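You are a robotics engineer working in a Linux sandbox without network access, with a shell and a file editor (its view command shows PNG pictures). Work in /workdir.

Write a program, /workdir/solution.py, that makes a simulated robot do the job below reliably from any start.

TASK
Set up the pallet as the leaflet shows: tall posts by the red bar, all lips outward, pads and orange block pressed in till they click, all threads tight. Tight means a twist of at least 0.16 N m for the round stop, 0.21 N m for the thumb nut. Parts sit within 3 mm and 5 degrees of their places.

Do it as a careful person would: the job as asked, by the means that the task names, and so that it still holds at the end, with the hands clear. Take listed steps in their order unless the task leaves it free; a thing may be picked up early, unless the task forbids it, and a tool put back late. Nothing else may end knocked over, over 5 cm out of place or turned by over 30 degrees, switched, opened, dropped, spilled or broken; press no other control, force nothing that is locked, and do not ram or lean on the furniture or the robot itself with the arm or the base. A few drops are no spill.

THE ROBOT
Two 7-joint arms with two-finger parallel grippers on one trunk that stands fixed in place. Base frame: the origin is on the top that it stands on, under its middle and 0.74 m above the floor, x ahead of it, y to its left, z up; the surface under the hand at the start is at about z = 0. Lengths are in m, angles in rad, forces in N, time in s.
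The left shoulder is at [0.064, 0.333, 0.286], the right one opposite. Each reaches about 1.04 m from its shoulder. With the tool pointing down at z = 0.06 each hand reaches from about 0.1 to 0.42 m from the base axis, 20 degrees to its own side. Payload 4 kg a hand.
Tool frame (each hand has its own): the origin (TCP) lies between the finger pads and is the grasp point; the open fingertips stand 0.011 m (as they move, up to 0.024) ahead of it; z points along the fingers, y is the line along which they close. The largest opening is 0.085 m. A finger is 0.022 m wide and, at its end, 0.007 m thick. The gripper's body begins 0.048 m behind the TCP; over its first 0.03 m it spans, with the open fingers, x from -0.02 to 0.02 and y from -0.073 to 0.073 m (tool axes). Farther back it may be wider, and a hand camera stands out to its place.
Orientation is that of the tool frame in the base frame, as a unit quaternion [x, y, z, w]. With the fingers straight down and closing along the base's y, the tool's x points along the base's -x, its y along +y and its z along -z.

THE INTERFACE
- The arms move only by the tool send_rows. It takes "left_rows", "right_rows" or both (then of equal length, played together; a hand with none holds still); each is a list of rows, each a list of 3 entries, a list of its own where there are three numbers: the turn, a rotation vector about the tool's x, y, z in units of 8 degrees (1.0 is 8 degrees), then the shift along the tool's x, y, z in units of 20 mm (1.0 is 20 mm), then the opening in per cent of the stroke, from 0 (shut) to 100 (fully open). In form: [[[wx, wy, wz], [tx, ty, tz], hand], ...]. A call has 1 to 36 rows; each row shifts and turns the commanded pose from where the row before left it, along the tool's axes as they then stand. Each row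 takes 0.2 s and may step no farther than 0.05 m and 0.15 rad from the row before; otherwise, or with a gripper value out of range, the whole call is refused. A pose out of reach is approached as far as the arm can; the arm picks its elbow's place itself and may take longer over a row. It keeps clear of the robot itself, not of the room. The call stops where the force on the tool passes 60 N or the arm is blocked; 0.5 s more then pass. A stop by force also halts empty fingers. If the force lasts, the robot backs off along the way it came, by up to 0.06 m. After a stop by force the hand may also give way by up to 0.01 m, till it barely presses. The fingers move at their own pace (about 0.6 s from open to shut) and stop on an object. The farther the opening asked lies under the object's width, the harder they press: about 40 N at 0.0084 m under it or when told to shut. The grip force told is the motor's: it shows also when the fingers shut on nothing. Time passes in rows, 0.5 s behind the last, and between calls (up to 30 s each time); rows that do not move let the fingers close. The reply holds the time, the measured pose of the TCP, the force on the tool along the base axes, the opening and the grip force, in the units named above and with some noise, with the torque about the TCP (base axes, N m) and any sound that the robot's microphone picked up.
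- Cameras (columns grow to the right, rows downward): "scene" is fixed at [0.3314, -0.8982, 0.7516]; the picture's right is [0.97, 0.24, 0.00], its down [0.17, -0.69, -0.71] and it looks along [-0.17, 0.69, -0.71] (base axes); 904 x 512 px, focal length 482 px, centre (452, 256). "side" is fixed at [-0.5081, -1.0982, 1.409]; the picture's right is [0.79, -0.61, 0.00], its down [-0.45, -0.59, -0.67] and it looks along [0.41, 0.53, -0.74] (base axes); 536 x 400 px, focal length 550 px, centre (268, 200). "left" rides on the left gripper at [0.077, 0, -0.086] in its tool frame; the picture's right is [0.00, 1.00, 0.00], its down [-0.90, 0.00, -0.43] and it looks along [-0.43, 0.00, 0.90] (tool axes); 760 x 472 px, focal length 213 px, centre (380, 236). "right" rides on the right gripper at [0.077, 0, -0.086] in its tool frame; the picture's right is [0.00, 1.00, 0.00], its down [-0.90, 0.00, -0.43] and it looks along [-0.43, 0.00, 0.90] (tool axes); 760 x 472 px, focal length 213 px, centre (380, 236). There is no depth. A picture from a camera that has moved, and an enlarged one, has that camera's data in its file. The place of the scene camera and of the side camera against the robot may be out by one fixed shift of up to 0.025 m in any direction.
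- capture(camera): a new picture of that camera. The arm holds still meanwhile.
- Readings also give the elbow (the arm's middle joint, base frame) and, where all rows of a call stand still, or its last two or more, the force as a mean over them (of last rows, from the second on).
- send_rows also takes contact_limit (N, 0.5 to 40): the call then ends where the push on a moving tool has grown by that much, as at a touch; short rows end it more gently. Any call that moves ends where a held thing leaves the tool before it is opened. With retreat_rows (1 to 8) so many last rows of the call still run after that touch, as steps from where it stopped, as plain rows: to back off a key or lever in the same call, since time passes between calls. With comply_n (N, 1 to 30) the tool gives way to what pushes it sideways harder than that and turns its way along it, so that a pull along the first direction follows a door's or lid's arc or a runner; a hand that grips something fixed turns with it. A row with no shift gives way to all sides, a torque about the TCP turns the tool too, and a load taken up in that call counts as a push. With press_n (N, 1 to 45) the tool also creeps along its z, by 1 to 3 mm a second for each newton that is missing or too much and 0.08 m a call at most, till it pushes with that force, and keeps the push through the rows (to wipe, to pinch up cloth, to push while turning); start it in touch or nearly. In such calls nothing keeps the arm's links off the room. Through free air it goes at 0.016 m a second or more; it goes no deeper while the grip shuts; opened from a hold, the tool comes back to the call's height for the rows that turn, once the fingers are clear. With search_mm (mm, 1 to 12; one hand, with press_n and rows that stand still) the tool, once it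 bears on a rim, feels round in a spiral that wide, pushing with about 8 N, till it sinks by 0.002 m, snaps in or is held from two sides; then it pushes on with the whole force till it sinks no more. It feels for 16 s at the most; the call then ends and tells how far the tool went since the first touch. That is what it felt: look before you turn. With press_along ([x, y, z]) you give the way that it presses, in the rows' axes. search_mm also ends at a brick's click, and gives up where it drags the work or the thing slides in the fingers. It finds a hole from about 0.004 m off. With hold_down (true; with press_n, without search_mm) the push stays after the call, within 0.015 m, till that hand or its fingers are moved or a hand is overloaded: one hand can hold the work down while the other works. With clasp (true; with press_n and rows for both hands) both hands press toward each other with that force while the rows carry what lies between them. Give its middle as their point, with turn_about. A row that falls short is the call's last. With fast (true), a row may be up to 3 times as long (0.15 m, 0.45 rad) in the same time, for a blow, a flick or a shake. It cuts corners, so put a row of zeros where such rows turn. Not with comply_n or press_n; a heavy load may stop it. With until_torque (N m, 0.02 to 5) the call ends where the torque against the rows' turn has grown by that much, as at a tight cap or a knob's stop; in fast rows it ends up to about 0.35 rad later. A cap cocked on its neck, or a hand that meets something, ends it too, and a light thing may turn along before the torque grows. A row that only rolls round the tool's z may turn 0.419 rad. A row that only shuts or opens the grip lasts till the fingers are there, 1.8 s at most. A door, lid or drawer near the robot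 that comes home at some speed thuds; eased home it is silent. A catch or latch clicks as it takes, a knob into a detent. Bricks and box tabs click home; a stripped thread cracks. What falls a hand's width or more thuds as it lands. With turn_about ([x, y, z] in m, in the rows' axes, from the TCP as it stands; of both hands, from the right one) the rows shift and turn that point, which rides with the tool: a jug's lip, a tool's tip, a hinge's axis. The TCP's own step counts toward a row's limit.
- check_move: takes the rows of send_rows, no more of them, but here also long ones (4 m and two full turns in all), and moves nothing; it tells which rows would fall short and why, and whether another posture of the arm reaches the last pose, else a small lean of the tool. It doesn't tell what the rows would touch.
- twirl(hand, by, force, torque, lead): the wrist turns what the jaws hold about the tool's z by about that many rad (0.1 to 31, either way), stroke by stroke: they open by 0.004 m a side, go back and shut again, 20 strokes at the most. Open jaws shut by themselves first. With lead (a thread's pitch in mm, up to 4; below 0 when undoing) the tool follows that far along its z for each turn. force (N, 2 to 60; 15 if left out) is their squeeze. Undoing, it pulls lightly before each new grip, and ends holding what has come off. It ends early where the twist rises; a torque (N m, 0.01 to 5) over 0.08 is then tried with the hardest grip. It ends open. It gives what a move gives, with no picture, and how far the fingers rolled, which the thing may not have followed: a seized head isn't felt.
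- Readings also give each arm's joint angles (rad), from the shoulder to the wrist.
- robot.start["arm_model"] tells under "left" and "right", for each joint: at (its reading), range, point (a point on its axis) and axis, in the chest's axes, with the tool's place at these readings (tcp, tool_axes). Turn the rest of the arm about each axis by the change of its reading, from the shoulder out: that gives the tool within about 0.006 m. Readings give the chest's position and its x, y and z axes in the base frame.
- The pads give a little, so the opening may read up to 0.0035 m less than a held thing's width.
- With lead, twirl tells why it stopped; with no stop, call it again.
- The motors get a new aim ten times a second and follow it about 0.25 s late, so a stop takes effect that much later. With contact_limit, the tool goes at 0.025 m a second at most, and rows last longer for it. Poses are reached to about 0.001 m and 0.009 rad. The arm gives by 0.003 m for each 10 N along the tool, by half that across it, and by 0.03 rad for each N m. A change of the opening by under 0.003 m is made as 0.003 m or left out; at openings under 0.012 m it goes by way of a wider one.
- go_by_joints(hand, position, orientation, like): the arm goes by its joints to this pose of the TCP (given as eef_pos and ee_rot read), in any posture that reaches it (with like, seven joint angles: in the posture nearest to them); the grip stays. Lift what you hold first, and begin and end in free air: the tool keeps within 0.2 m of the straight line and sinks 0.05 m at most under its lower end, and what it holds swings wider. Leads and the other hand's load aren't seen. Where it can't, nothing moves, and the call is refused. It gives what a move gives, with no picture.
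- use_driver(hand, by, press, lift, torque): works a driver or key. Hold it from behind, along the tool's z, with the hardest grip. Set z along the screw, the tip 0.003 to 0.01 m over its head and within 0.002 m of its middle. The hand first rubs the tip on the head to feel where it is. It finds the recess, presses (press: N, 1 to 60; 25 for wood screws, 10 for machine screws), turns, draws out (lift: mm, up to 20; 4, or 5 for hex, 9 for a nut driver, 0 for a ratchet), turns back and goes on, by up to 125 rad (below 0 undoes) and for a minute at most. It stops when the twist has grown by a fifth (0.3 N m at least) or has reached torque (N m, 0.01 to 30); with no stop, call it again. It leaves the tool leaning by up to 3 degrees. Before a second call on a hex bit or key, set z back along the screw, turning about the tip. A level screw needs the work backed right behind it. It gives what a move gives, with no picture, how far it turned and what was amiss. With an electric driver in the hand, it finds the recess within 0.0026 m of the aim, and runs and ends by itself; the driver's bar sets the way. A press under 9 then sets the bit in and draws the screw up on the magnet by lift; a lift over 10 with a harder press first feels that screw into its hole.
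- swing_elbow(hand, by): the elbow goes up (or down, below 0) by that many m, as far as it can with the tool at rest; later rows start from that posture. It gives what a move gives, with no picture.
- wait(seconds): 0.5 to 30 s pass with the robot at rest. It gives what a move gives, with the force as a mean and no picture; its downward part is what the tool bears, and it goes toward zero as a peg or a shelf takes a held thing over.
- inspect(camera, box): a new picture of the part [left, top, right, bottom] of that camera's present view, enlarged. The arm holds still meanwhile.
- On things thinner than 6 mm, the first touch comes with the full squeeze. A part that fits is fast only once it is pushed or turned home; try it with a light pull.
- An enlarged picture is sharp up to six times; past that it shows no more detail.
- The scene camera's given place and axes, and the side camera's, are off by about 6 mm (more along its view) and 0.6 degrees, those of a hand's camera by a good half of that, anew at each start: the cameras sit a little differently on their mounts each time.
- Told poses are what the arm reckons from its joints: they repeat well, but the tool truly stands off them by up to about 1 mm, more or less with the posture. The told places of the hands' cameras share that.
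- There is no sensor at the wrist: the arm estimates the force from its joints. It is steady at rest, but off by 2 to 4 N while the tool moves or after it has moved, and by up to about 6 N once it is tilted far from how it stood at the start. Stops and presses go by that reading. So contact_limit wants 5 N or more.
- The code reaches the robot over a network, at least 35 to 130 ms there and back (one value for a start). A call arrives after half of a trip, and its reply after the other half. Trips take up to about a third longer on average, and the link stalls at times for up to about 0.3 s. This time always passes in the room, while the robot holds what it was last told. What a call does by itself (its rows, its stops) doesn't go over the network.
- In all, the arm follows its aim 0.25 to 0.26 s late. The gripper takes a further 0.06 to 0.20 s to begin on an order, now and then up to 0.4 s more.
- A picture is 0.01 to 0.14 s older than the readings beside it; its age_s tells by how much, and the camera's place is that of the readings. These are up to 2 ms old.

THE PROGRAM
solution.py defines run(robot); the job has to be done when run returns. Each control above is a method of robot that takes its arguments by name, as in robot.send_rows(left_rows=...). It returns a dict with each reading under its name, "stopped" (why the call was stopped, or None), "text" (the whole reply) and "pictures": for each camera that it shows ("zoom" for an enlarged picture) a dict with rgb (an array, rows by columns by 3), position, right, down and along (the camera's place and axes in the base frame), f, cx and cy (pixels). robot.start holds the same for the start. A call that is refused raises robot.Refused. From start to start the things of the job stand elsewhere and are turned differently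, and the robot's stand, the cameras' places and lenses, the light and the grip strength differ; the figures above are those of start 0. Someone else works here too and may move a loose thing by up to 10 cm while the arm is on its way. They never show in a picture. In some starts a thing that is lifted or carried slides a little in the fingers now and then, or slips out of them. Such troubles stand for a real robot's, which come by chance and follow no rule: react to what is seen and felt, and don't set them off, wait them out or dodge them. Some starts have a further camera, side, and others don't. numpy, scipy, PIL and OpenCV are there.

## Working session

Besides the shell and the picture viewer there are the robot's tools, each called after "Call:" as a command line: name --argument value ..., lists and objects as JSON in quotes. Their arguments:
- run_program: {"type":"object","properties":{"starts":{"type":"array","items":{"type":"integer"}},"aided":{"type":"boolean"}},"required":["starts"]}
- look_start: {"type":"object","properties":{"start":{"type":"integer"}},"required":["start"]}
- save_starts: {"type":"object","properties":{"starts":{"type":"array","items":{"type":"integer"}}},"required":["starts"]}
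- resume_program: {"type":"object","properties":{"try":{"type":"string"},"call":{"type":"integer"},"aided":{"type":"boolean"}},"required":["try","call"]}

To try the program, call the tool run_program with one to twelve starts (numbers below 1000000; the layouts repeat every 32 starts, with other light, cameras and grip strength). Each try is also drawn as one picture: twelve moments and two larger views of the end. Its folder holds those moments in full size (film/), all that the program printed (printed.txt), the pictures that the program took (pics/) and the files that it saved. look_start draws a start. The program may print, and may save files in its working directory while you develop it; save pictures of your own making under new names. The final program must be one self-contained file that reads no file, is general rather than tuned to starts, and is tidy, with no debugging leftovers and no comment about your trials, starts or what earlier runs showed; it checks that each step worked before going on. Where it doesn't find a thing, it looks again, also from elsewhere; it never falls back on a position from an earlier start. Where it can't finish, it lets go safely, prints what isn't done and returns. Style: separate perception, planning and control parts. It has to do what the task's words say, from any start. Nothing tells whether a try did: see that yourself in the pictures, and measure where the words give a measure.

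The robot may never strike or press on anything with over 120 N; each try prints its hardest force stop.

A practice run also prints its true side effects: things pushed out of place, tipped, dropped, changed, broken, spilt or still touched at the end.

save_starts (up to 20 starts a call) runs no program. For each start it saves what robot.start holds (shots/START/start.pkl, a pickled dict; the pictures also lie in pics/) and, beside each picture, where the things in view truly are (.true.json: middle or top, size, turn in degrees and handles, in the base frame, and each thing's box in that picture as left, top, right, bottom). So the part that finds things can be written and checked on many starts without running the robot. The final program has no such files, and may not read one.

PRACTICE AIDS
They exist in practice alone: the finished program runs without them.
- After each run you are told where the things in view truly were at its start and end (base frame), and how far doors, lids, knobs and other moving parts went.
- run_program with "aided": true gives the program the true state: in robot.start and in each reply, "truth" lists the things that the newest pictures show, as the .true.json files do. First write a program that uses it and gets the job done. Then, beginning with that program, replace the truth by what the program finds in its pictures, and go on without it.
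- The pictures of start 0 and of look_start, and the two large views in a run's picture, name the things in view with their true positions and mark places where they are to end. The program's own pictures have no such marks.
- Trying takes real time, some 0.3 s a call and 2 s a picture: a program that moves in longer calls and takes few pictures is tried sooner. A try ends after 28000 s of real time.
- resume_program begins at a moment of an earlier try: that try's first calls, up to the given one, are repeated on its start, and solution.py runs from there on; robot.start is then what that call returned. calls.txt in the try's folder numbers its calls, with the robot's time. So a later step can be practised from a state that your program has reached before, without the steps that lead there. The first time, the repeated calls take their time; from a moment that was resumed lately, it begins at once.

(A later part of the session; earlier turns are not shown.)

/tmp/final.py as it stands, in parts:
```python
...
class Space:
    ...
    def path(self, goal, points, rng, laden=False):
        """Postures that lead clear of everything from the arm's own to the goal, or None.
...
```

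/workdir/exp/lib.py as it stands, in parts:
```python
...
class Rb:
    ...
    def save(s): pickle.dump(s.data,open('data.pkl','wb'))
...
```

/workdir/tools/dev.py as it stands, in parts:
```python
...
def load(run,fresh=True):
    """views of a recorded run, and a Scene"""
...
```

Call:
run_program --starts '[22,28,29,31,17,37,41,43]'

```text
start 22: the program ran to its end; ended at 1589 s after 757 calls; force stops 0; side effects: none; picture: runs/032_start22/film.png
truly, at the start (base frame, m): pallet deck middle [0.244, -0.129, 0.03], turned 177.0 degrees; tall post middle [0.342, 0.246, 0.048], turned -87.0 degrees; tall post middle [0.426, 0.173, 0.017], turned 70.0 degrees; short post middle [0.087, 0.232, 0.031], turned -113.0 degrees; short post middle [0.142, 0.048, 0.031], turned 166.0 degrees; end bar middle [0.32, -0.333, 0.024], turned -90.0 degrees; rest pad middle [0.194, -0.259, 0.009], turned -89.0 degrees; rest pad middle [0.228, -0.38, 0.015], turned -90.0 degrees; rest pad middle [0.228, -0.43, 0.015], turned -90.0 degrees; rest pad middle [0.326, -0.536, 0.009], turned -137.0 degrees; data block middle [0.468, -0.448, 0.01], turned 52.0 degrees; round stop middle [0.159, -0.5, 0.018], turned -74.0 degrees; thumb nut middle [0.181, -0.557, 0.009], turned 171.0 degrees; thumb nut middle [0.154, -0.442, 0.009], turned 33.0 degrees; leaflet middle [0.569, 0.03, 0.133], turned -85.0 degrees; bushes bin middle [0.663, -0.56, 0.363], turned -90.0 degrees
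truly, at the end (base frame, m): pallet deck middle [0.243, -0.128, 0.03], turned 177.0 degrees; tall post middle [0.308, -0.188, 0.056], turned 177.0 degrees; tall post middle [0.314, -0.076, 0.056], turned -3.0 degrees; short post middle [0.194, -0.07, 0.045], turned -3.0 degrees; short post middle [0.188, -0.181, 0.045], turned 177.0 degrees; end bar middle [0.371, -0.135, 0.036], turned 177.0 degrees; rest pad middle [0.314, -0.079, 0.08], turned 71.0 degrees; rest pad middle [0.194, -0.073, 0.058], turned -80.0 degrees; rest pad middle [0.188, -0.178, 0.058], turned 97.0 degrees; rest pad middle [0.308, -0.185, 0.08], turned 26.0 degrees; data block middle [0.251, -0.129, 0.028], turned -3.0 degrees; round stop middle [0.131, -0.123, 0.056], turned 5.0 degrees; thumb nut middle [0.37, -0.163, 0.054], turned -130.0 degrees; thumb nut middle [0.372, -0.107, 0.054], turned -39.0 degrees; dowels bin middle [0.663, 0.36, 0.363], turned -90.0 degrees; bushes bin middle [0.663, -0.56, 0.363], turned -90.0 degrees
The pallet is set up.

start 28: the program ran to its end; ended at 1587 s after 736 calls; force stops 0; side effects: none; picture: runs/032_start28/film.png
truly, at the start (base frame, m): pallet deck middle [0.341, -0.272, 0.03], turned 101.0 degrees; tall post middle [-0.027, -0.68, 0.042], turned 151.0 degrees; tall post middle [0.021, -0.457, 0.042], turned 129.0 degrees; short post middle [0.201, -0.684, 0.031], turned -116.0 degrees; short post middle [0.205, -0.495, 0.037], turned 90.0 degrees; end bar middle [0.117, -0.118, 0.01], turned -32.0 degrees; rest pad middle [0.321, -0.072, 0.009], turned 50.0 degrees; rest pad middle [0.222, 0.03, 0.015], turned 90.0 degrees; rest pad middle [0.222, 0.08, 0.015], turned 90.0 degrees; rest pad middle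 [0.4, 0.097, 0.009], turned -133.0 degrees; data block middle [0.102, 0.123, 0.016], turned 90.0 degrees; round stop middle [0.173, 0.095, 0.031], turned 166.0 degrees; thumb nut middle [0.036, 0.113, 0.009], turned -56.0 degrees; thumb nut middle [0.307, 0.027, 0.009], turned 63.0 degrees; pad board middle [0.16, 0.055, 0.007], turned 90.0 degrees; post holder middle [0.16, -0.54, 0.009], turned 90.0 degrees
truly, at the end (base frame, m): pallet deck middle [0.34, -0.271, 0.03], turned 100.0 degrees; tall post middle [0.297, -0.348, 0.056], turned 101.0 degrees; tall post middle [0.407, -0.328, 0.056], turned -79.0 degrees; short post middle [0.276, -0.23, 0.045], turned 100.0 degrees; short post middle [0.386, -0.21, 0.045], turned -80.0 degrees; end bar middle [0.363, -0.397, 0.036], turned -80.0 degrees; rest pad middle [0.404, -0.328, 0.08], turned 133.0 degrees; rest pad middle [0.279, -0.229, 0.058], turned -88.0 degrees; rest pad middle [0.383, -0.21, 0.058], turned -96.0 degrees; rest pad middle [0.3, -0.347, 0.08], turned 137.0 degrees; data block middle [0.341, -0.279, 0.028], turned 100.0 degrees; round stop middle [0.32, -0.161, 0.056], turned 4.0 degrees; thumb nut middle [0.39, -0.392, 0.054], turned -112.0 degrees; thumb nut middle [0.335, -0.402, 0.054], turned -156.0 degrees
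The pallet is set up.

start 29: the program ran to its end; ended at 1713 s after 829 calls; force stops 0; side effects: none; picture: runs/032_start29/film.png
truly, at the start (base frame, m): pallet deck middle [0.347, -0.048, 0.03], turned -88.0 degrees; tall post middle [0.447, 0.245, 0.042], turned 162.0 degrees; tall post middle [0.346, 0.118, 0.035], turned -88.0 degrees; short post middle [0.364, 0.386, 0.031], turned -44.0 degrees; short post middle [0.163, 0.129, 0.031], turned 123.0 degrees; end bar middle [0.32, -0.283, 0.024], turned -90.0 degrees; rest pad middle [0.159, -0.218, 0.009], turned 157.0 degrees; rest pad middle [0.148, -0.346, 0.009], turned -25.0 degrees; rest pad middle [0.228, -0.38, 0.015], turned -90.0 degrees; rest pad middle [0.313, -0.506, 0.009], turned 14.0 degrees; data block middle [0.455, -0.494, 0.01], turned -75.0 degrees; round stop middle [0.138, -0.409, 0.018], turned 54.0 degrees; thumb nut middle [0.442, -0.411, 0.009], turned -138.0 degrees; thumb nut middle [0.155, -0.471, 0.009], turned -35.0 degrees; leaflet middle [0.59, -0.081, 0.133], turned -93.0 degrees; bushes bin middle [0.663, -0.51, 0.363], turned -90.0 degrees
truly, at the end (base frame, m): pallet deck middle [0.347, -0.047, 0.03], turned -88.0 degrees; tall post middle [0.401, 0.023, 0.056], turned -88.0 degrees; tall post middle [0.288, 0.019, 0.056], turned 92.0 degrees; short post middle [0.405, -0.097, 0.045], turned -88.0 degrees; short post middle [0.293, -0.101, 0.045], turned 91.0 degrees; end bar middle [0.343, 0.081, 0.036], turned 92.0 degrees; rest pad middle [0.291, 0.019, 0.08], turned 42.0 degrees; rest pad middle [0.402, -0.097, 0.058], turned -6.0 degrees; rest pad middle [0.296, -0.101, 0.058], turned 45.0 degrees; rest pad middle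 [0.398, 0.023, 0.08], turned -138.0 degrees; data block middle [0.347, -0.039, 0.028], turned -88.0 degrees; round stop middle [0.35, -0.159, 0.056], turned 44.0 degrees; thumb nut middle [0.371, 0.082, 0.054], turned -163.0 degrees; thumb nut middle [0.315, 0.08, 0.054], turned -28.0 degrees; dowels bin middle [0.663, 0.41, 0.363], turned -90.0 degrees; bushes bin middle [0.663, -0.51, 0.363], turned -90.0 degrees
The pallet is set up.

start 31: the program ran to its end; ended at 1766 s after 853 calls; force stops 0; side effects: none; picture: runs/032_start31/film.png
truly, at the start (base frame, m): pallet deck middle [0.333, 0.224, 0.03], turned -93.0 degrees; tall post middle [0.411, 0.641, 0.042], turned -41.0 degrees; tall post middle [0.343, 0.468, 0.042], turned 79.0 degrees; short post middle [0.174, 0.676, 0.019], turned -171.0 degrees; short post middle [0.138, 0.487, 0.037], turned -105.0 degrees; end bar middle [0.273, -0.002, 0.023], turned -67.0 degrees; rest pad middle [0.097, 0.141, 0.009], turned 121.0 degrees; rest pad middle [0.091, 0.022, 0.009], turned 112.0 degrees; rest pad middle [0.089, -0.057, 0.009], turned -135.0 degrees; rest pad middle [0.252, -0.289, 0.009], turned 66.0 degrees; data block middle [0.42, -0.21, 0.01], turned 12.0 degrees; round stop middle [0.435, -0.157, 0.017], turned -33.0 degrees; thumb nut middle [0.171, 0.144, 0.009], turned -115.0 degrees; thumb nut middle [0.166, -0.222, 0.009], turned -140.0 degrees; dowels bin middle [0.663, 0.66, 0.363], turned -90.0 degrees; leaflet middle [0.578, 0.145, 0.133], turned -82.0 degrees
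truly, at the end (base frame, m): pallet deck middle [0.332, 0.225, 0.03], turned -93.0 degrees; tall post middle [0.281, 0.296, 0.056], turned 86.0 degrees; tall post middle [0.392, 0.29, 0.056], turned -94.0 degrees; short post middle [0.273, 0.177, 0.045], turned 87.0 degrees; short post middle [0.385, 0.17, 0.045], turned -93.0 degrees; end bar middle [0.34, 0.353, 0.036], turned -94.0 degrees; rest pad middle [0.389, 0.29, 0.08], turned 29.0 degrees; rest pad middle [0.276, 0.176, 0.058], turned 12.0 degrees; rest pad middle [0.382, 0.17, 0.058], turned -74.0 degrees; rest pad middle [0.284, 0.296, 0.08], turned -135.0 degrees; data block middle [0.333, 0.233, 0.028], turned -94.0 degrees; round stop middle [0.325, 0.113, 0.056], turned 5.0 degrees; thumb nut middle [0.312, 0.354, 0.054], turned -31.0 degrees; thumb nut middle [0.368, 0.351, 0.054], turned 102.0 degrees; bushes bin middle [0.663, -0.26, 0.363], turned -90.0 degrees
The pallet is set up.

start 17: the program ran to its end; ended at 1755 s after 848 calls; force stops 0; side effects: none; picture: runs/032_start17/film.png
truly, at the start (base frame, m): pallet deck middle [0.217, -0.131, 0.03], turned 1.0 degrees; tall post middle [0.476, 0.209, 0.042], turned 125.0 degrees; tall post middle [0.434, -0.007, 0.034], turned -5.0 degrees; short post middle [0.087, 0.13, 0.031], turned -12.0 degrees; short post middle [0.266, 0.027, 0.037], turned -82.0 degrees; end bar middle [0.367, -0.432, 0.024], turned -78.0 degrees; rest pad middle [0.296, -0.295, 0.009], turned 14.0 degrees; rest pad middle [0.228, -0.48, 0.015], turned -90.0 degrees; rest pad middle [0.071, -0.458, 0.009], turned 115.0 degrees; rest pad middle [0.167, -0.561, 0.009], turned -10.0 degrees; data block middle [0.383, -0.697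, 0.01], turned 164.0 degrees; round stop middle [0.361, -0.373, 0.025], turned 25.0 degrees; thumb nut middle [0.219, -0.301, 0.009], turned 95.0 degrees; thumb nut middle [0.354, -0.637, 0.009], turned 28.0 degrees; bushes bin middle [0.663, -0.66, 0.363], turned -90.0 degrees; leaflet middle [0.557, -0.17, 0.133], turned -88.0 degrees
truly, at the end (base frame, m): pallet deck middle [0.217, -0.132, 0.03], turned 1.0 degrees; tall post middle [0.149, -0.077, 0.056], turned 1.0 degrees; tall post middle [0.151, -0.189, 0.056], turned -179.0 degrees; short post middle [0.271, -0.187, 0.045], turned -179.0 degrees; short post middle [0.269, -0.074, 0.045], turned 1.0 degrees; end bar middle [0.09, -0.134, 0.036], turned -179.0 degrees; rest pad middle [0.269, -0.077, 0.058], turned 43.0 degrees; rest pad middle [0.271, -0.184, 0.058], turned 117.0 degrees; rest pad middle [0.151, -0.186, 0.08], turned 106.0 degrees; data block middle [0.209, -0.132, 0.028], turned 1.0 degrees; round stop middle [0.329, -0.13, 0.056], turned 71.0 degrees; thumb nut middle [0.09, -0.162, 0.054], turned 19.0 degrees; thumb nut middle [0.089, -0.106, 0.054], turned 155.0 degrees; dowels bin middle [0.663, 0.26, 0.363], turned -90.0 degrees
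The pallet is set up.

start 37: the program ran to its end; ended at 1685 s after 845 calls; force stops 0; side effects: none; picture: runs/032_start37/film.png
truly, at the start (base frame, m): pallet deck middle [0.311, 0.115, 0.03], turned 103.0 degrees; tall post middle [0.414, 0.531, 0.017], turned -120.0 degrees; tall post middle [0.445, 0.352, 0.042], turned 55.0 degrees; short post middle [0.276, 0.547, 0.031], turned 2.0 degrees; short post middle [0.244, 0.34, 0.037], turned -89.0 degrees; end bar middle [0.338, -0.179, 0.024], turned -131.0 degrees; rest pad middle [0.125, -0.042, 0.009], turned -5.0 degrees; rest pad middle [0.267, -0.223, 0.015], turned -80.0 degrees; rest pad middle [0.075, -0.129, 0.009], turned -32.0 degrees; rest pad middle [0.038, -0.252, 0.009], turned -94.0 degrees; data block middle [0.401, -0.295, 0.016], turned -80.0 degrees; round stop middle [0.169, -0.348, 0.018], turned -11.0 degrees; thumb nut middle [0.239, -0.135, 0.012], turned 132.0 degrees; thumb nut middle [0.223, -0.218, 0.009], turned -53.0 degrees; leaflet middle [0.598, 0.137, 0.133], turned -86.0 degrees; bushes bin middle [0.663, -0.36, 0.363], turned -90.0 degrees
truly, at the end (base frame, m): pallet deck middle [0.31, 0.114, 0.03], turned 102.0 degrees; tall post middle [0.379, 0.06, 0.056], turned -77.0 degrees; tall post middle [0.269, 0.036, 0.056], turned 102.0 degrees; short post middle [0.244, 0.154, 0.045], turned 102.0 degrees; short post middle [0.353, 0.177, 0.045], turned -78.0 degrees; end bar middle [0.337, -0.011, 0.036], turned 103.0 degrees; rest pad middle [0.376, 0.059, 0.08], turned 168.0 degrees; rest pad middle [0.247, 0.154, 0.058], turned 14.0 degrees; rest pad middle [0.272, 0.036, 0.08], turned -119.0 degrees; rest pad middle [0.35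, 0.177, 0.058], turned -164.0 degrees; data block middle [0.311, 0.107, 0.028], turned -78.0 degrees; round stop middle [0.285, 0.224, 0.056], turned -62.0 degrees; thumb nut middle [0.31, -0.017, 0.054], turned -160.0 degrees; thumb nut middle [0.364, -0.005, 0.054], turned 110.0 degrees; bushes bin middle [0.663, -0.36, 0.363], turned -90.0 degrees; dowels bin middle [0.663, 0.56, 0.363], turned -90.0 degrees
The pallet is set up.

start 41: the program ran to its end; ended at 1853 s after 878 calls; force stops 0; side effects: none; picture: runs/032_start41/film.png
truly, at the start (base frame, m): pallet deck middle [0.249, 0.087, 0.03], turned 0.0 degrees; tall post middle [0.463, 0.417, 0.019], turned -98.0 degrees; tall post middle [0.369, 0.269, 0.042], turned 143.0 degrees; short post middle [0.149, 0.485, 0.017], turned -174.0 degrees; short post middle [0.051, 0.235, 0.031], turned 21.0 degrees; end bar middle [0.391, -0.108, 0.023], turned -85.0 degrees; rest pad middle [0.238, -0.138, 0.015], turned -85.0 degrees; rest pad middle [0.149, -0.054, 0.009], turned -93.0 degrees; rest pad middle [0.246, -0.238, 0.015], turned -85.0 degrees; rest pad middle [0.166, -0.284, 0.009], turned 162.0 degrees; data block middle [0.369, -0.271, 0.016], turned -85.0 degrees; round stop middle [0.304, -0.259, 0.031], turned -49.0 degrees; thumb nut middle [0.28, -0.363, 0.009], turned 129.0 degrees; thumb nut middle [0.404, -0.05, 0.009], turned -143.0 degrees; bushes bin middle [0.663, -0.36, 0.363], turned -90.0 degrees; leaflet middle [0.573, 0.093, 0.133], turned -86.0 degrees
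truly, at the end (base frame, m): pallet deck middle [0.248, 0.087, 0.03], turned 0.0 degrees; tall post middle [0.18, 0.03, 0.056], turned -180.0 degrees; tall post middle [0.18, 0.143, 0.056], turned 0.0 degrees; short post middle [0.301, 0.031, 0.045], turned -180.0 degrees; short post middle [0.299, 0.143, 0.045], turned 0.0 degrees; end bar middle [0.12, 0.086, 0.036], turned 0.0 degrees; rest pad middle [0.299, 0.14, 0.058], turned -79.0 degrees; rest pad middle [0.18, 0.14, 0.08], turned 135.0 degrees; rest pad middle [0.301, 0.034, 0.058], turned 78.0 degrees; data block middle [0.24, 0.087, 0.028], turned -179.0 degrees; round stop middle [0.36, 0.087, 0.056], turned -132.0 degrees; thumb nut middle [0.12, 0.058, 0.054], turned -124.0 degrees; thumb nut middle [0.12, 0.114, 0.054], turned -118.0 degrees; bushes bin middle [0.663, -0.36, 0.363], turned -90.0 degrees; dowels bin middle [0.663, 0.56, 0.363], turned -90.0 degrees
The pallet is set up.

start 43: the program ran to its end; ended at 2088 s after 1074 calls; force stops 0; side effects: none; picture: runs/032_start43/film.png
truly, at the start (base frame, m): pallet deck middle [0.174, -0.148, 0.03], turned 3.0 degrees; tall post middle [0.313, 0.176, 0.048], turned -84.0 degrees; tall post middle [0.409, 0.012, 0.042], turned 158.0 degrees; short post middle [0.224, 0.167, 0.037], turned -84.0 degrees; short post middle [0.226, -0.032, 0.019], turned -2.0 degrees; end bar middle [0.372, -0.358, 0.012], turned 79.0 degrees; rest pad middle [0.245, -0.402, 0.015], turned -95.0 degrees; rest pad middle [0.24, -0.452, 0.015], turned -95.0 degrees; rest pad middle [0.236, -0.501, 0.015], turned -95.0 degrees; rest pad middle [0.31, -0.653, 0.009], turned -98.0 degrees; data block middle [0.478, -0.545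, 0.01], turned -123.0 degrees; round stop middle [0.154, -0.457, 0.018], turned 129.0 degrees; thumb nut middle [0.352, -0.61, 0.014], turned 178.0 degrees; thumb nut middle [0.406, -0.266, 0.009], turned -86.0 degrees; bushes bin middle [0.663, -0.66, 0.363], turned -90.0 degrees; post holder middle [0.273, 0.126, 0.009], turned -84.0 degrees
truly, at the end (base frame, m): pallet deck middle [0.174, -0.148, 0.03], turned 3.0 degrees; tall post middle [0.109, -0.208, 0.056], turned -177.0 degrees; tall post middle [0.104, -0.096, 0.056], turned 3.0 degrees; short post middle [0.224, -0.09, 0.045], turned 3.0 degrees; short post middle [0.229, -0.202, 0.045], turned -177.0 degrees; end bar middle [0.046, -0.156, 0.036], turned -177.0 degrees; rest pad middle [0.104, -0.099, 0.08], turned -59.0 degrees; rest pad middle [0.224, -0.093, 0.058], turned 29.0 degrees; rest pad middle [0.109, -0.205, 0.08], turned 103.0 degrees; rest pad middle [0.229, -0.199, 0.058], turned -55.0 degrees; data block middle [0.166, -0.149, 0.028], turned -177.0 degrees; round stop middle [0.286, -0.143, 0.056], turned 83.0 degrees; thumb nut middle [0.048, -0.183, 0.054], turned 12.0 degrees; thumb nut middle [0.045, -0.127, 0.054], turned -27.0 degrees
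The pallet is set up.
```

```bash
cd /workdir; ls runs | tail -20; export PYTHONPATH=$PYTHONPATH:tools OMP_NUM_THREADS=1; python3 tools/lg.py '032_start*' | grep -E "^##|TROUBLE|search|refused|shove|dump|end " | cut -c1-220 | head -120
```

```text
029_start24
029_start25
029_start26
029_start27
030_start10
030_start2
030_start29
030_start8
031_start10
031_start2
031_start21
031_start8
032_start17
032_start22
032_start28
032_start29
032_start31
032_start37
032_start41
032_start43
## 032_start17
1045 press search off [0.4 -1.3 4.3] [-3.09 -0.56 0.99] it sank and bears again
1542 refused it found no way there; nothing moved right [-1.13 0.41 0.04 2.18 -0.04 0.81 -0.04] [-0.51 1.17 0. 2.21 -0.99 1.49 2.41] [166.5 -558.8 103.5][179.7 15.2 -71.1] [31
1755 end 342 MB cpu 69
## 032_start22
344 press search off [-0.3 -0.4 5.4] [0.2 0.04 2.92] it sank and bears again
962 press search off [-0.6 0.1 4.3] [-0.44 1.98 2.6] it sank and bears again
1253 refused it found no way there; nothing moved left [1.25 0.83 0.02 1.7 0.76 1.15 -2.53] [1.47 0.57 -0.05 2. 1.16 0.9 0.77] [376.3 20.1 92.7][180. -45.2 45.1] [302.2 -76.6 
1589 end 343 MB cpu 68
## 032_start28
1587 end 324 MB cpu 61
## 032_start29
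235 TROUBLE block the block has shifted
684 TROUBLE nut the nut has shifted
708 TROUBLE nut the nut is not where it was
1054 TROUBLE stop the stop is not where it was
1713 end 338 MB cpu 77
## 032_start31
1455 refused it found no way there; nothing moved left [-0.75 0.71 -0.04 2.03 1.18 0.9 -2.63] [-0.13 0.63 -0.03 2.17 1.36 0.82 0.47] [204. 748.3 96.2][179.7 -45. 134.9] [411.9
1766 end 351 MB cpu 70
## 032_start37
319 TROUBLE nut the nut has shifted
971 press search off [-1.4 -0.6 5.9] [-0.83 -0.64 4.05] it sank and bears again
1223 TROUBLE tall post the tall post is not where it was
1442 TROUBLE short post the short post has shifted
1644 refused it found no way there; nothing moved left [0.96 0.66 -0.13 2. -2.05 0.08 -0.65] [0.38 0.63 -0.24 1.83 -0.74 0.99 -0.33] [301.2 -175.6 77.5][173.9 30.6 92.4] [295.
1671 press search off [2.6 0.6 2.1] [0.66 -0.45 0.81] it sank and bears again
1685 end 331 MB cpu 70
## 032_start41
359 press search off [0. 0. -0.1] [-1.37 -0.23 2.09] it sank and bears again
389 TROUBLE nut the nut is not where it was
1796 press search off [-0.5 1.3 0.6] [0.5 -0.14 3.2] it sank and bears again
1853 end 358 MB cpu 71
## 032_start43
348 refused it found no way there; nothing moved left [1.31 1.15 0.03 0.8 0.65 1.62 0.97] [1.3 0.85 -0.04 1.66 1.23 0.86 -2.28] [397.5 -170. 123.2][180. 45.2 -136.] [401.1 -1
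1085 TROUBLE stop the stop cannot be set down as it is held
1115 dumped at [410.6 -159.5 45.7][-179.8 0.1 -180.]
1117 TROUBLE stop the stop is not where it was
1171 TROUBLE stop the stop is not where it was
1621 refused it found no way there; nothing moved left [1. 0.77 0.01 1.85 0.96 1. -2.52] [0.97 0.74 -0.03 1.84 0.97 1.04 0.64] [458.7 106.6 96.7][-180. -45.3 44.8] [461.8 110.
1717 TROUBLE pad the pad is not where it was
1834 TROUBLE pad the pad is not where it was
2088 end 362 MB cpu 117
```

View /workdir/runs/032_start17/film.png

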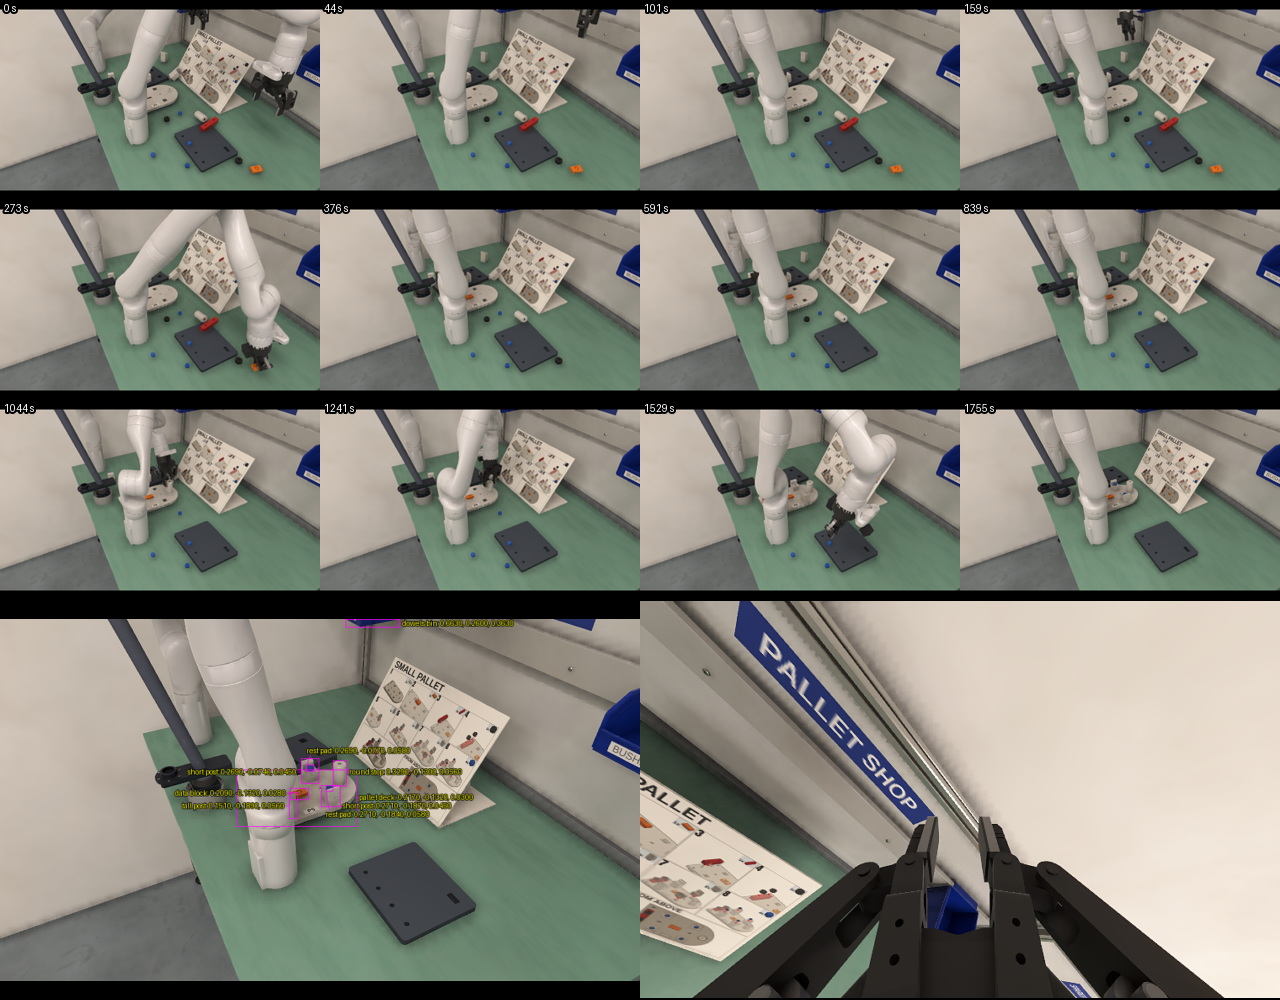

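```bash
cd /workdir; ls runs/032_start17 runs/032_start17/pics | tail -30; ls runs/032_start41/pics | tail -8; cat tools/v.py; export PYTHONPATH=$PYTHONPATH:tools OMP_NUM_THREADS=1; python3 tools/lg.py '032_start17' 1690 1800 | cut -c1-220 | tail -30
```

```text
833_zoom.json
833_zoom.png
843_zoom.json
843_zoom.png
849_zoom.json
849_zoom.png
850_zoom.json
850_zoom.png
859_zoom.json
859_zoom.png
866_zoom.json
866_zoom.png
873_zoom.json
873_zoom.png
874_zoom.json
874_zoom.png
879_zoom.json
879_zoom.png
880_zoom.json
880_zoom.png
889_zoom.json
889_zoom.png
892_zoom.json
892_zoom.png
893_zoom.json
893_zoom.png
896_zoom.json
896_zoom.png
906_zoom.json
906_zoom.png
926_zoom.json
926_zoom.png
927_zoom.json
927_zoom.png
930_zoom.json
930_zoom.png
940_zoom.json
940_zoom.png
"""v.py run cols scale n1 n2 ... -> view/v.png : recorded views"""
import sys,pickle,cv2,numpy as np
from PIL import Image
run,cols,scale=sys.argv[1],int(sys.argv[2]),float(sys.argv[3])
d=pickle.load(open(f'/workdir/runs/{run}/rec.pkl','rb')); ims=[]
for n in sys.argv[4:]:
    r=d['rec'][int(n)]; im=cv2.imdecode(r['pic']['rgb'],1); im=cv2.resize(im,(int(760*scale),int(472*scale)),interpolation=cv2.INTER_AREA)
    cv2.putText(im,f"{n} t{r['time']:.0f} gap {r['arms'][r['camera']=='right'][2]*1e3:.0f}",(3,14),0,0.45,(255,255,0),1,cv2.LINE_AA); ims.append(im)
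while len(ims)%cols: ims.append(ims[0]*0)
Image.fromarray(np.vstack([np.hstack(ims[k:k+cols]) for k in range(0,len(ims),cols)])).save('/workdir/view/v.png')
## 032_start17
1755 end 342 MB cpu 69
```

```bash
cd /workdir; export PYTHONPATH=$PYTHONPATH:tools OMP_NUM_THREADS=1; python3 - <<'E'
from PIL import Image
import glob,os
ims=[]
for r in ('032_start17','032_start41'):
    fs=sorted(glob.glob(f'runs/{r}/pics/*.png'),key=lambda f:int(os.path.basename(f).split('_')[0]))
    print([os.path.basename(f) for f in fs[-3:]])
    for f in fs[-2:]:
        im=Image.open(f).convert('RGB'); im=im.resize((760,int(760*im.height/im.width))); ims.append(im)
W=Image.new('RGB',(1520,2*480))
for k,im in enumerate(ims): W.paste(im,((k%2)*760,(k//2)*480))
W.save('view/v.png')
E
```

```text
['893_zoom.png', '896_zoom.png', '906_zoom.png']
['927_zoom.png', '930_zoom.png', '940_zoom.png']
```

View /workdir/view/v.png

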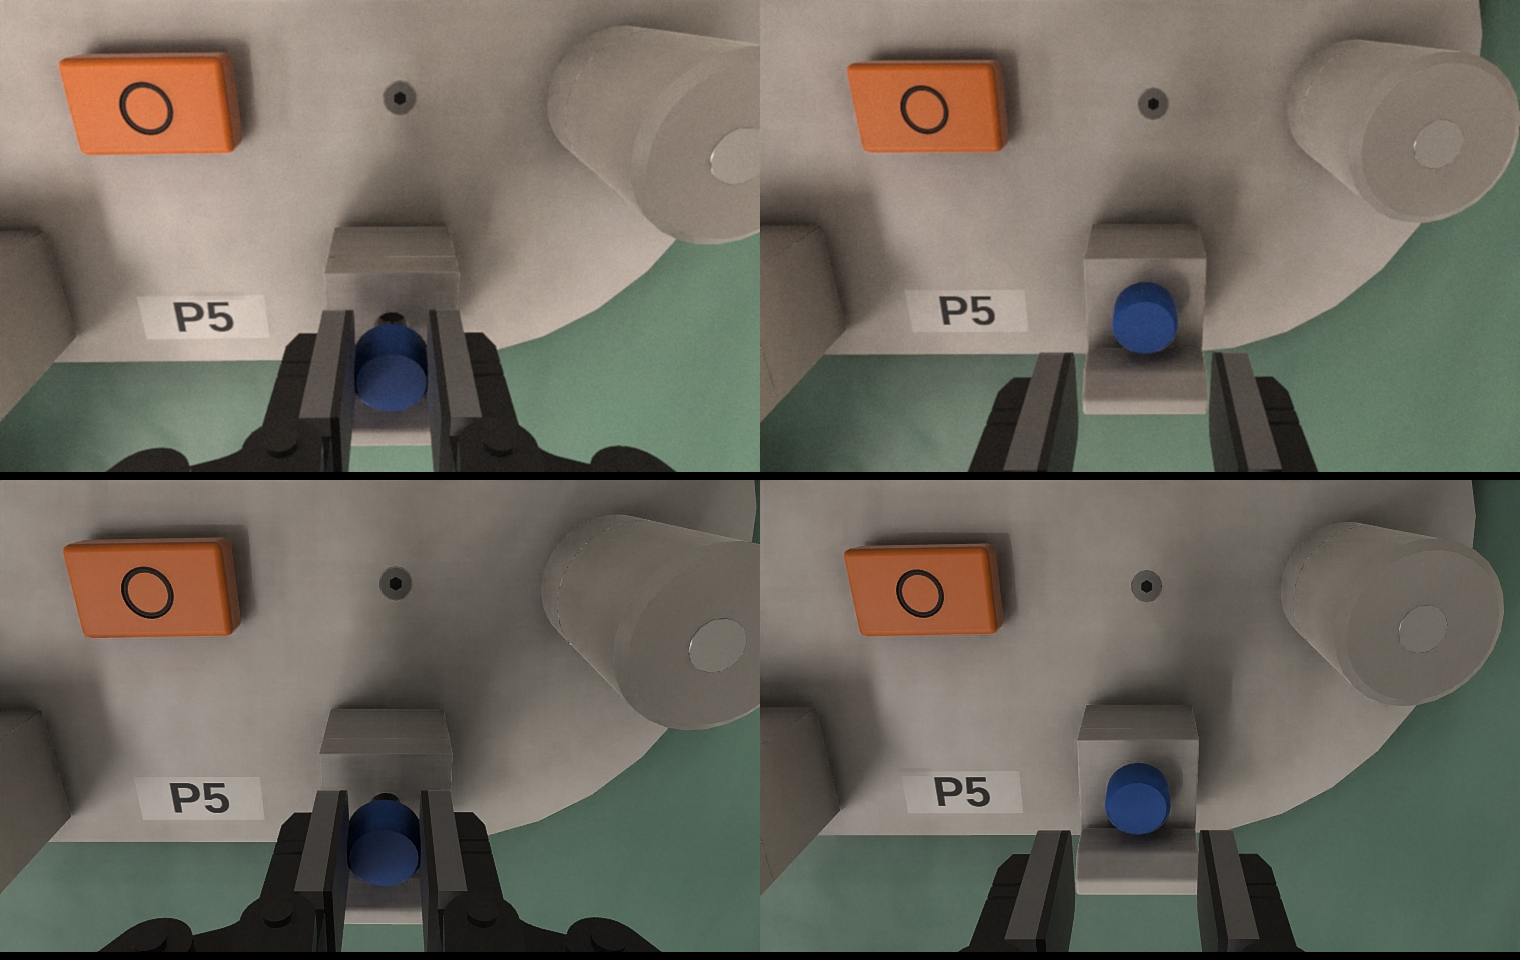

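```bash
cd /workdir; export PYTHONPATH=$PYTHONPATH:tools OMP_NUM_THREADS=1; python3 - <<'E'
import pickle,cv2,numpy as np
from PIL import Image
rows=[]
for r in ('032_start17','032_start41'):
    d=pickle.load(open(f'runs/{r}/rec.pkl','rb'))
    rec=d['rec']; print(len(rec),[ (round(x['time']),x['camera']) for x in rec[-4:]])
    ims=[cv2.resize(cv2.imdecode(x['pic']['rgb'],1),(760,472)) for x in rec[-2:]]
    rows.append(np.hstack(ims))
Image.fromarray(np.vstack(rows)).save('view/v.png')
E
```

```text
198 [(1733, 'right'), (1733, 'right'), (1736, 'right'), (1750, 'right')]
198 [(1831, 'left'), (1831, 'left'), (1834, 'left'), (1847, 'left')]
```

View /workdir/view/v.png

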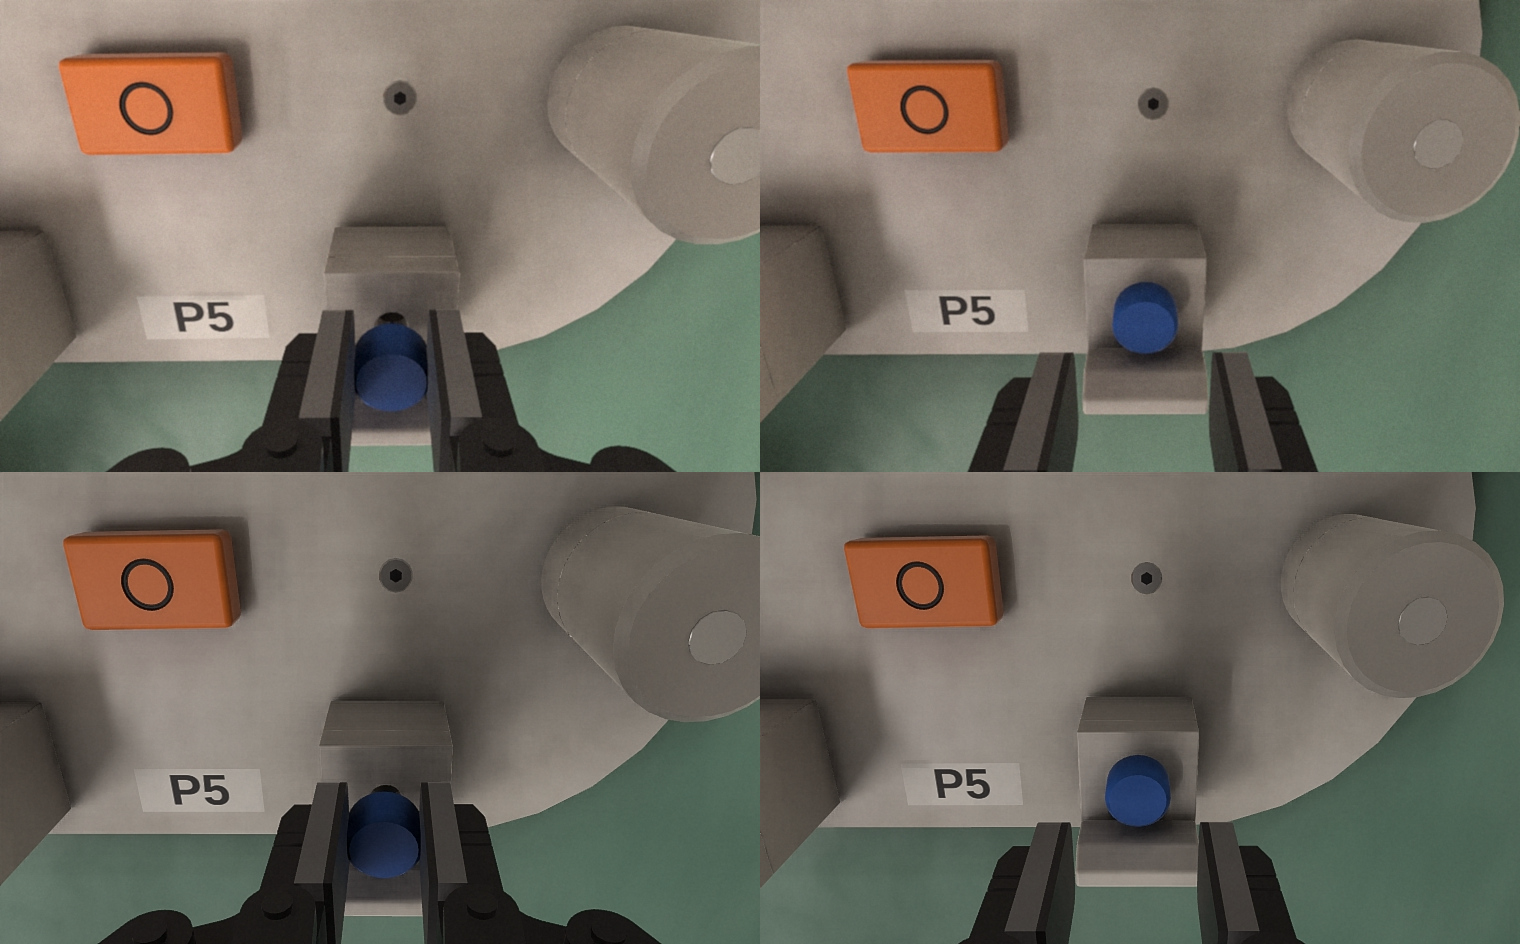

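```bash
cd /workdir; wc -l src/*; cat src/53_job.py
```

```text
   220 src/00_base.py
    79 src/10_shapes.py
   130 src/11_parts.py
    89 src/20_kin.py
    79 src/21_body.py
   238 src/30_view.py
    53 src/31_locate.py
   131 src/32_scene.py
   261 src/33_find.py
   137 src/40_space.py
    33 src/41_stance.py
   413 src/42_grasp.py
   188 src/50_control.py
   192 src/51_survey.py
   307 src/52_handle.py
   147 src/53_job.py
  2697 total


# =============================================================================
# The job
# =============================================================================

# The leaflet's steps: the kind of part and its seat on the deck (mm, and the turn that puts a lip outward).
DECK_STEPS = [("block", (-8, 0, 0), 0),
              ("bar", (-128, 0, 10), 0),
              ("nut", (-128, 28, 20), 0), ("nut", (-128, -28, 20), 0),
              ("stop", (112, 0, 0), 0),
              ("tall post", (-68, 56, 0), 0), ("tall post", (-68, -56, 0), np.pi),
              ("short post", (52, 56, 0), 0), ("short post", (52, -56, 0), np.pi)]
PAD_SEATS = {"tall post": pose((0, -3 * MM, 52 * MM)), "short post": pose((0, -3 * MM, 30 * MM))}


class Job:
    """Works through the leaflet's steps, and sets right what goes wrong on the way."""

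    def __init__(self, robot):
        self.driver = Driver(robot)
        self.scene, self.lookout = self.driver.scene, Lookout(self.driver)
        self.handler = Handler(self.driver, self.lookout)

    def todo(self):
        """The parts that are not mounted."""
        return [name for name, kind in KINDS.items()
                for _ in range(kind.count - sum(bool(thing.base) for thing in self.scene.of_kind(name)))]

    def do(self):
        self._survey()
        for _ in range(2 * len(self.todo())):
            if self.todo():
                self._step(*self._next_step())

    def _next_step(self):
        """The first seat that is still to be filled: the kind of part, what it goes on, and its pose on that."""
        scene = self.scene
        steps = [(kind, scene.deck, pose(np.array(place) * MM, rot(angle * Z))) for kind, place, angle in DECK_STEPS]
        steps += [("pad", post, seat) for kind, seat in PAD_SEATS.items() for post in scene.of_kind(kind)]
        return next(step for step in steps if not any(thing.base for thing in self._seated(*step)))

    def _survey(self):
        for _ in range(2):
            try:
                return self.lookout.survey()
            except Trouble as trouble:
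                log("TROUBLE survey", trouble)
                self.lookout.forget()
        self.lookout.survey()

    def _step(self, kind, base, seat):
        """Mounts one part, unless an earlier step turns out to be undone."""
        shunned, unsure, jammed, todo = [], None, False, self.todo()
        self.driver.heard = ""
        log("=====", kind)
        for _ in range(16):
            try:
                self._unload()
                if unsure is not None or self.scene.missing():
                    self.lookout.review(base.middle if unsure is None else unsure)
                    unsure = None
                if self.todo() != todo:
                    return
                seated = [] if jammed else self._seated(kind, base, seat)
                thing = seated[0] if seated else self._move(kind, base, seat, shunned)
                jammed = False
                if thing and self._fasten(thing, base, seat):
                    return
                if thing:
                    jammed = not KINDS[kind].pitch
                    self.lookout.lose(thing)
            except Trouble as trouble:
                log("TROUBLE", kind, trouble)
                unsure = unsure if trouble.place is None else trouble.place
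        raise Trouble(f"the {kind} could not be mounted")

    def _seated(self, kind, base, seat):
        """The parts that stand on that seat."""
        offsets = {thing: thing.shape.difference(thing.pose, base.pose @ seat) for thing in self.scene.of_kind(kind)}
        play = (KINDS[kind].sunk + 4) * MM
        return [thing for thing, (away, turned) in offsets.items() if away < play and turned < 0.15]

    def _move(self, kind, base, seat, shunned):
        """Picks a part up and takes it one leg of its route; gives it if it is then on the seat."""
        thing, route, leg = next_leg(self.scene, kind, base.pose @ seat, shunned)
        if not route:
            return self.handler.shove(thing)
        reach, grasp, _ = leg
        shunned.append((reach.arm, reach.tool))
        self.handler.pick(thing, reach, grasp)
        for _ in range(6):
            load = self.handler.load
            reach, is_seat = route.second_leg(load.arm, load.grasp)
            if reach is None:
                break
            if isinstance(reach, Handover):
                self.handler.hand_over(reach)
            elif self.handler.insert(reach, base, seat) if is_seat else self.handler.put_down(reach):
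                return thing if is_seat else None
        raise Trouble(f"the {kind} cannot be set down as it is held")

    def _fasten(self, thing, base, seat):
        """Screws or presses a part home on its seat; tells whether it then is."""
        driver, handler, kind = self.driver, self.handler, KINDS[thing.kind]
        height, _ = handler.height_over(driver.working, thing, base, seat)
        if kind.pitch:
            height, _ = handler.height_over(handler.screw(thing, base, seat), thing, base, seat)
        elif kind.clicks and not driver.clicked or height > 1.5 * MM:
            felt = height + handler.push_home(thing)
            height = max(felt, handler.height_over(driver.working, thing, base, seat)[0])
        if height > 2.2 * MM and not (kind.clicks and driver.clicked):
            return False
        thing.pose, thing.base = base.pose @ thing.shape.twin_near(seat, inverse(base.pose) @ thing.pose), base
        return True

    def _unload(self):
        """Sets down whatever is still held."""
        for attempt in range(4):
            load = self.handler.load
            if load:
                reach, _ = Route(self.scene, load.thing, None).second_leg(load.arm, load.grasp)
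                if reach is None or attempt == 3:
                    self.handler.dump()
                self.handler.put_down(reach)

    def clear(self):
        """Lets go, and takes both hands away."""
        with contextlib.suppress(Trouble):
            self._unload()
        with contextlib.suppress(Trouble):
            if self.handler.load:
                self.handler.dump()
        for arm in self.driver.arms:
            with contextlib.suppress(Trouble):
                self.driver.park(arm)


def run(robot):
    job = Job(robot)
    for work in (job.do, job.clear):
        try:
            work()
        except Exception as trouble:
            log(traceback.format_exc())
            print(f"Stopped: {trouble}.")
    print(f"Not mounted: {', '.join(job.todo())}." if job.todo() else "The pallet is set up.")
```

```bash
cd /workdir; export PYTHONPATH=$PYTHONPATH:tools OMP_NUM_THREADS=1; python3 tools/lg.py '032_start17' 1440 1800 -a | cut -c1-170 | grep -i -E "pad|click|seat" | tail -50
```

```text
1456 on seat short post 0.9 159 [0.1 -0.2 -0.5 -1.6 0.8 -0.6]
1456 ===== pad
1476 confirm pad 0.85 161 [-0.2 0.3 0.1 0.5 1.3 -11.2]
1483 gripped pad 17.0 [0.27 0.49 0.17] 24.6
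1509 on seat pad 0.85 166 [0.1 -0.1 0.6 0.8 0. 1308.1]
1509 ===== pad
1532 confirm pad 0.84 168 [-0.2 1.5 -0.1 -5.6 -5.5 6.6]
1538 gripped pad 7.8 [-1.58 0.47 1.14] 24.4
1619 on seat pad 0.82 177 [-0.1 0.1 0.4 -0.9 -1. 0.6]
1619 ===== pad
1635 confirm pad 0.8 179 [1.8 1.5 0.1 3.5 -5.4 16.8]
1640 gripped pad 17.8 [-1.72 -1.09 1.04] 24.8
1667 on seat pad 0.82 184 [-0.1 0.1 -0.2 -1.2 -1.6 -1571.2]
1667 ===== pad
1680 confirm pad 0.9 186 [0.3 1.4 0.1 2.3 -4.3 -6.9]
1686 gripped pad 17.0 [-0.54 1.68 4.27] 25.1
1709 confirm pad 0.91 190 [-1.6 -0.4 0. 3. -6.4 -8.2]
1720 confirm pad 0.87 192 [-0.6 -0.4 0.1 2.6 1.5 -6.8]
1726 gripped pad 17.0 [-2.06 2.26 0.35] 25.1
1750 on seat pad 0.83 197 [0. -0.1 0.2 1.5 0.8 -1832.7]
```

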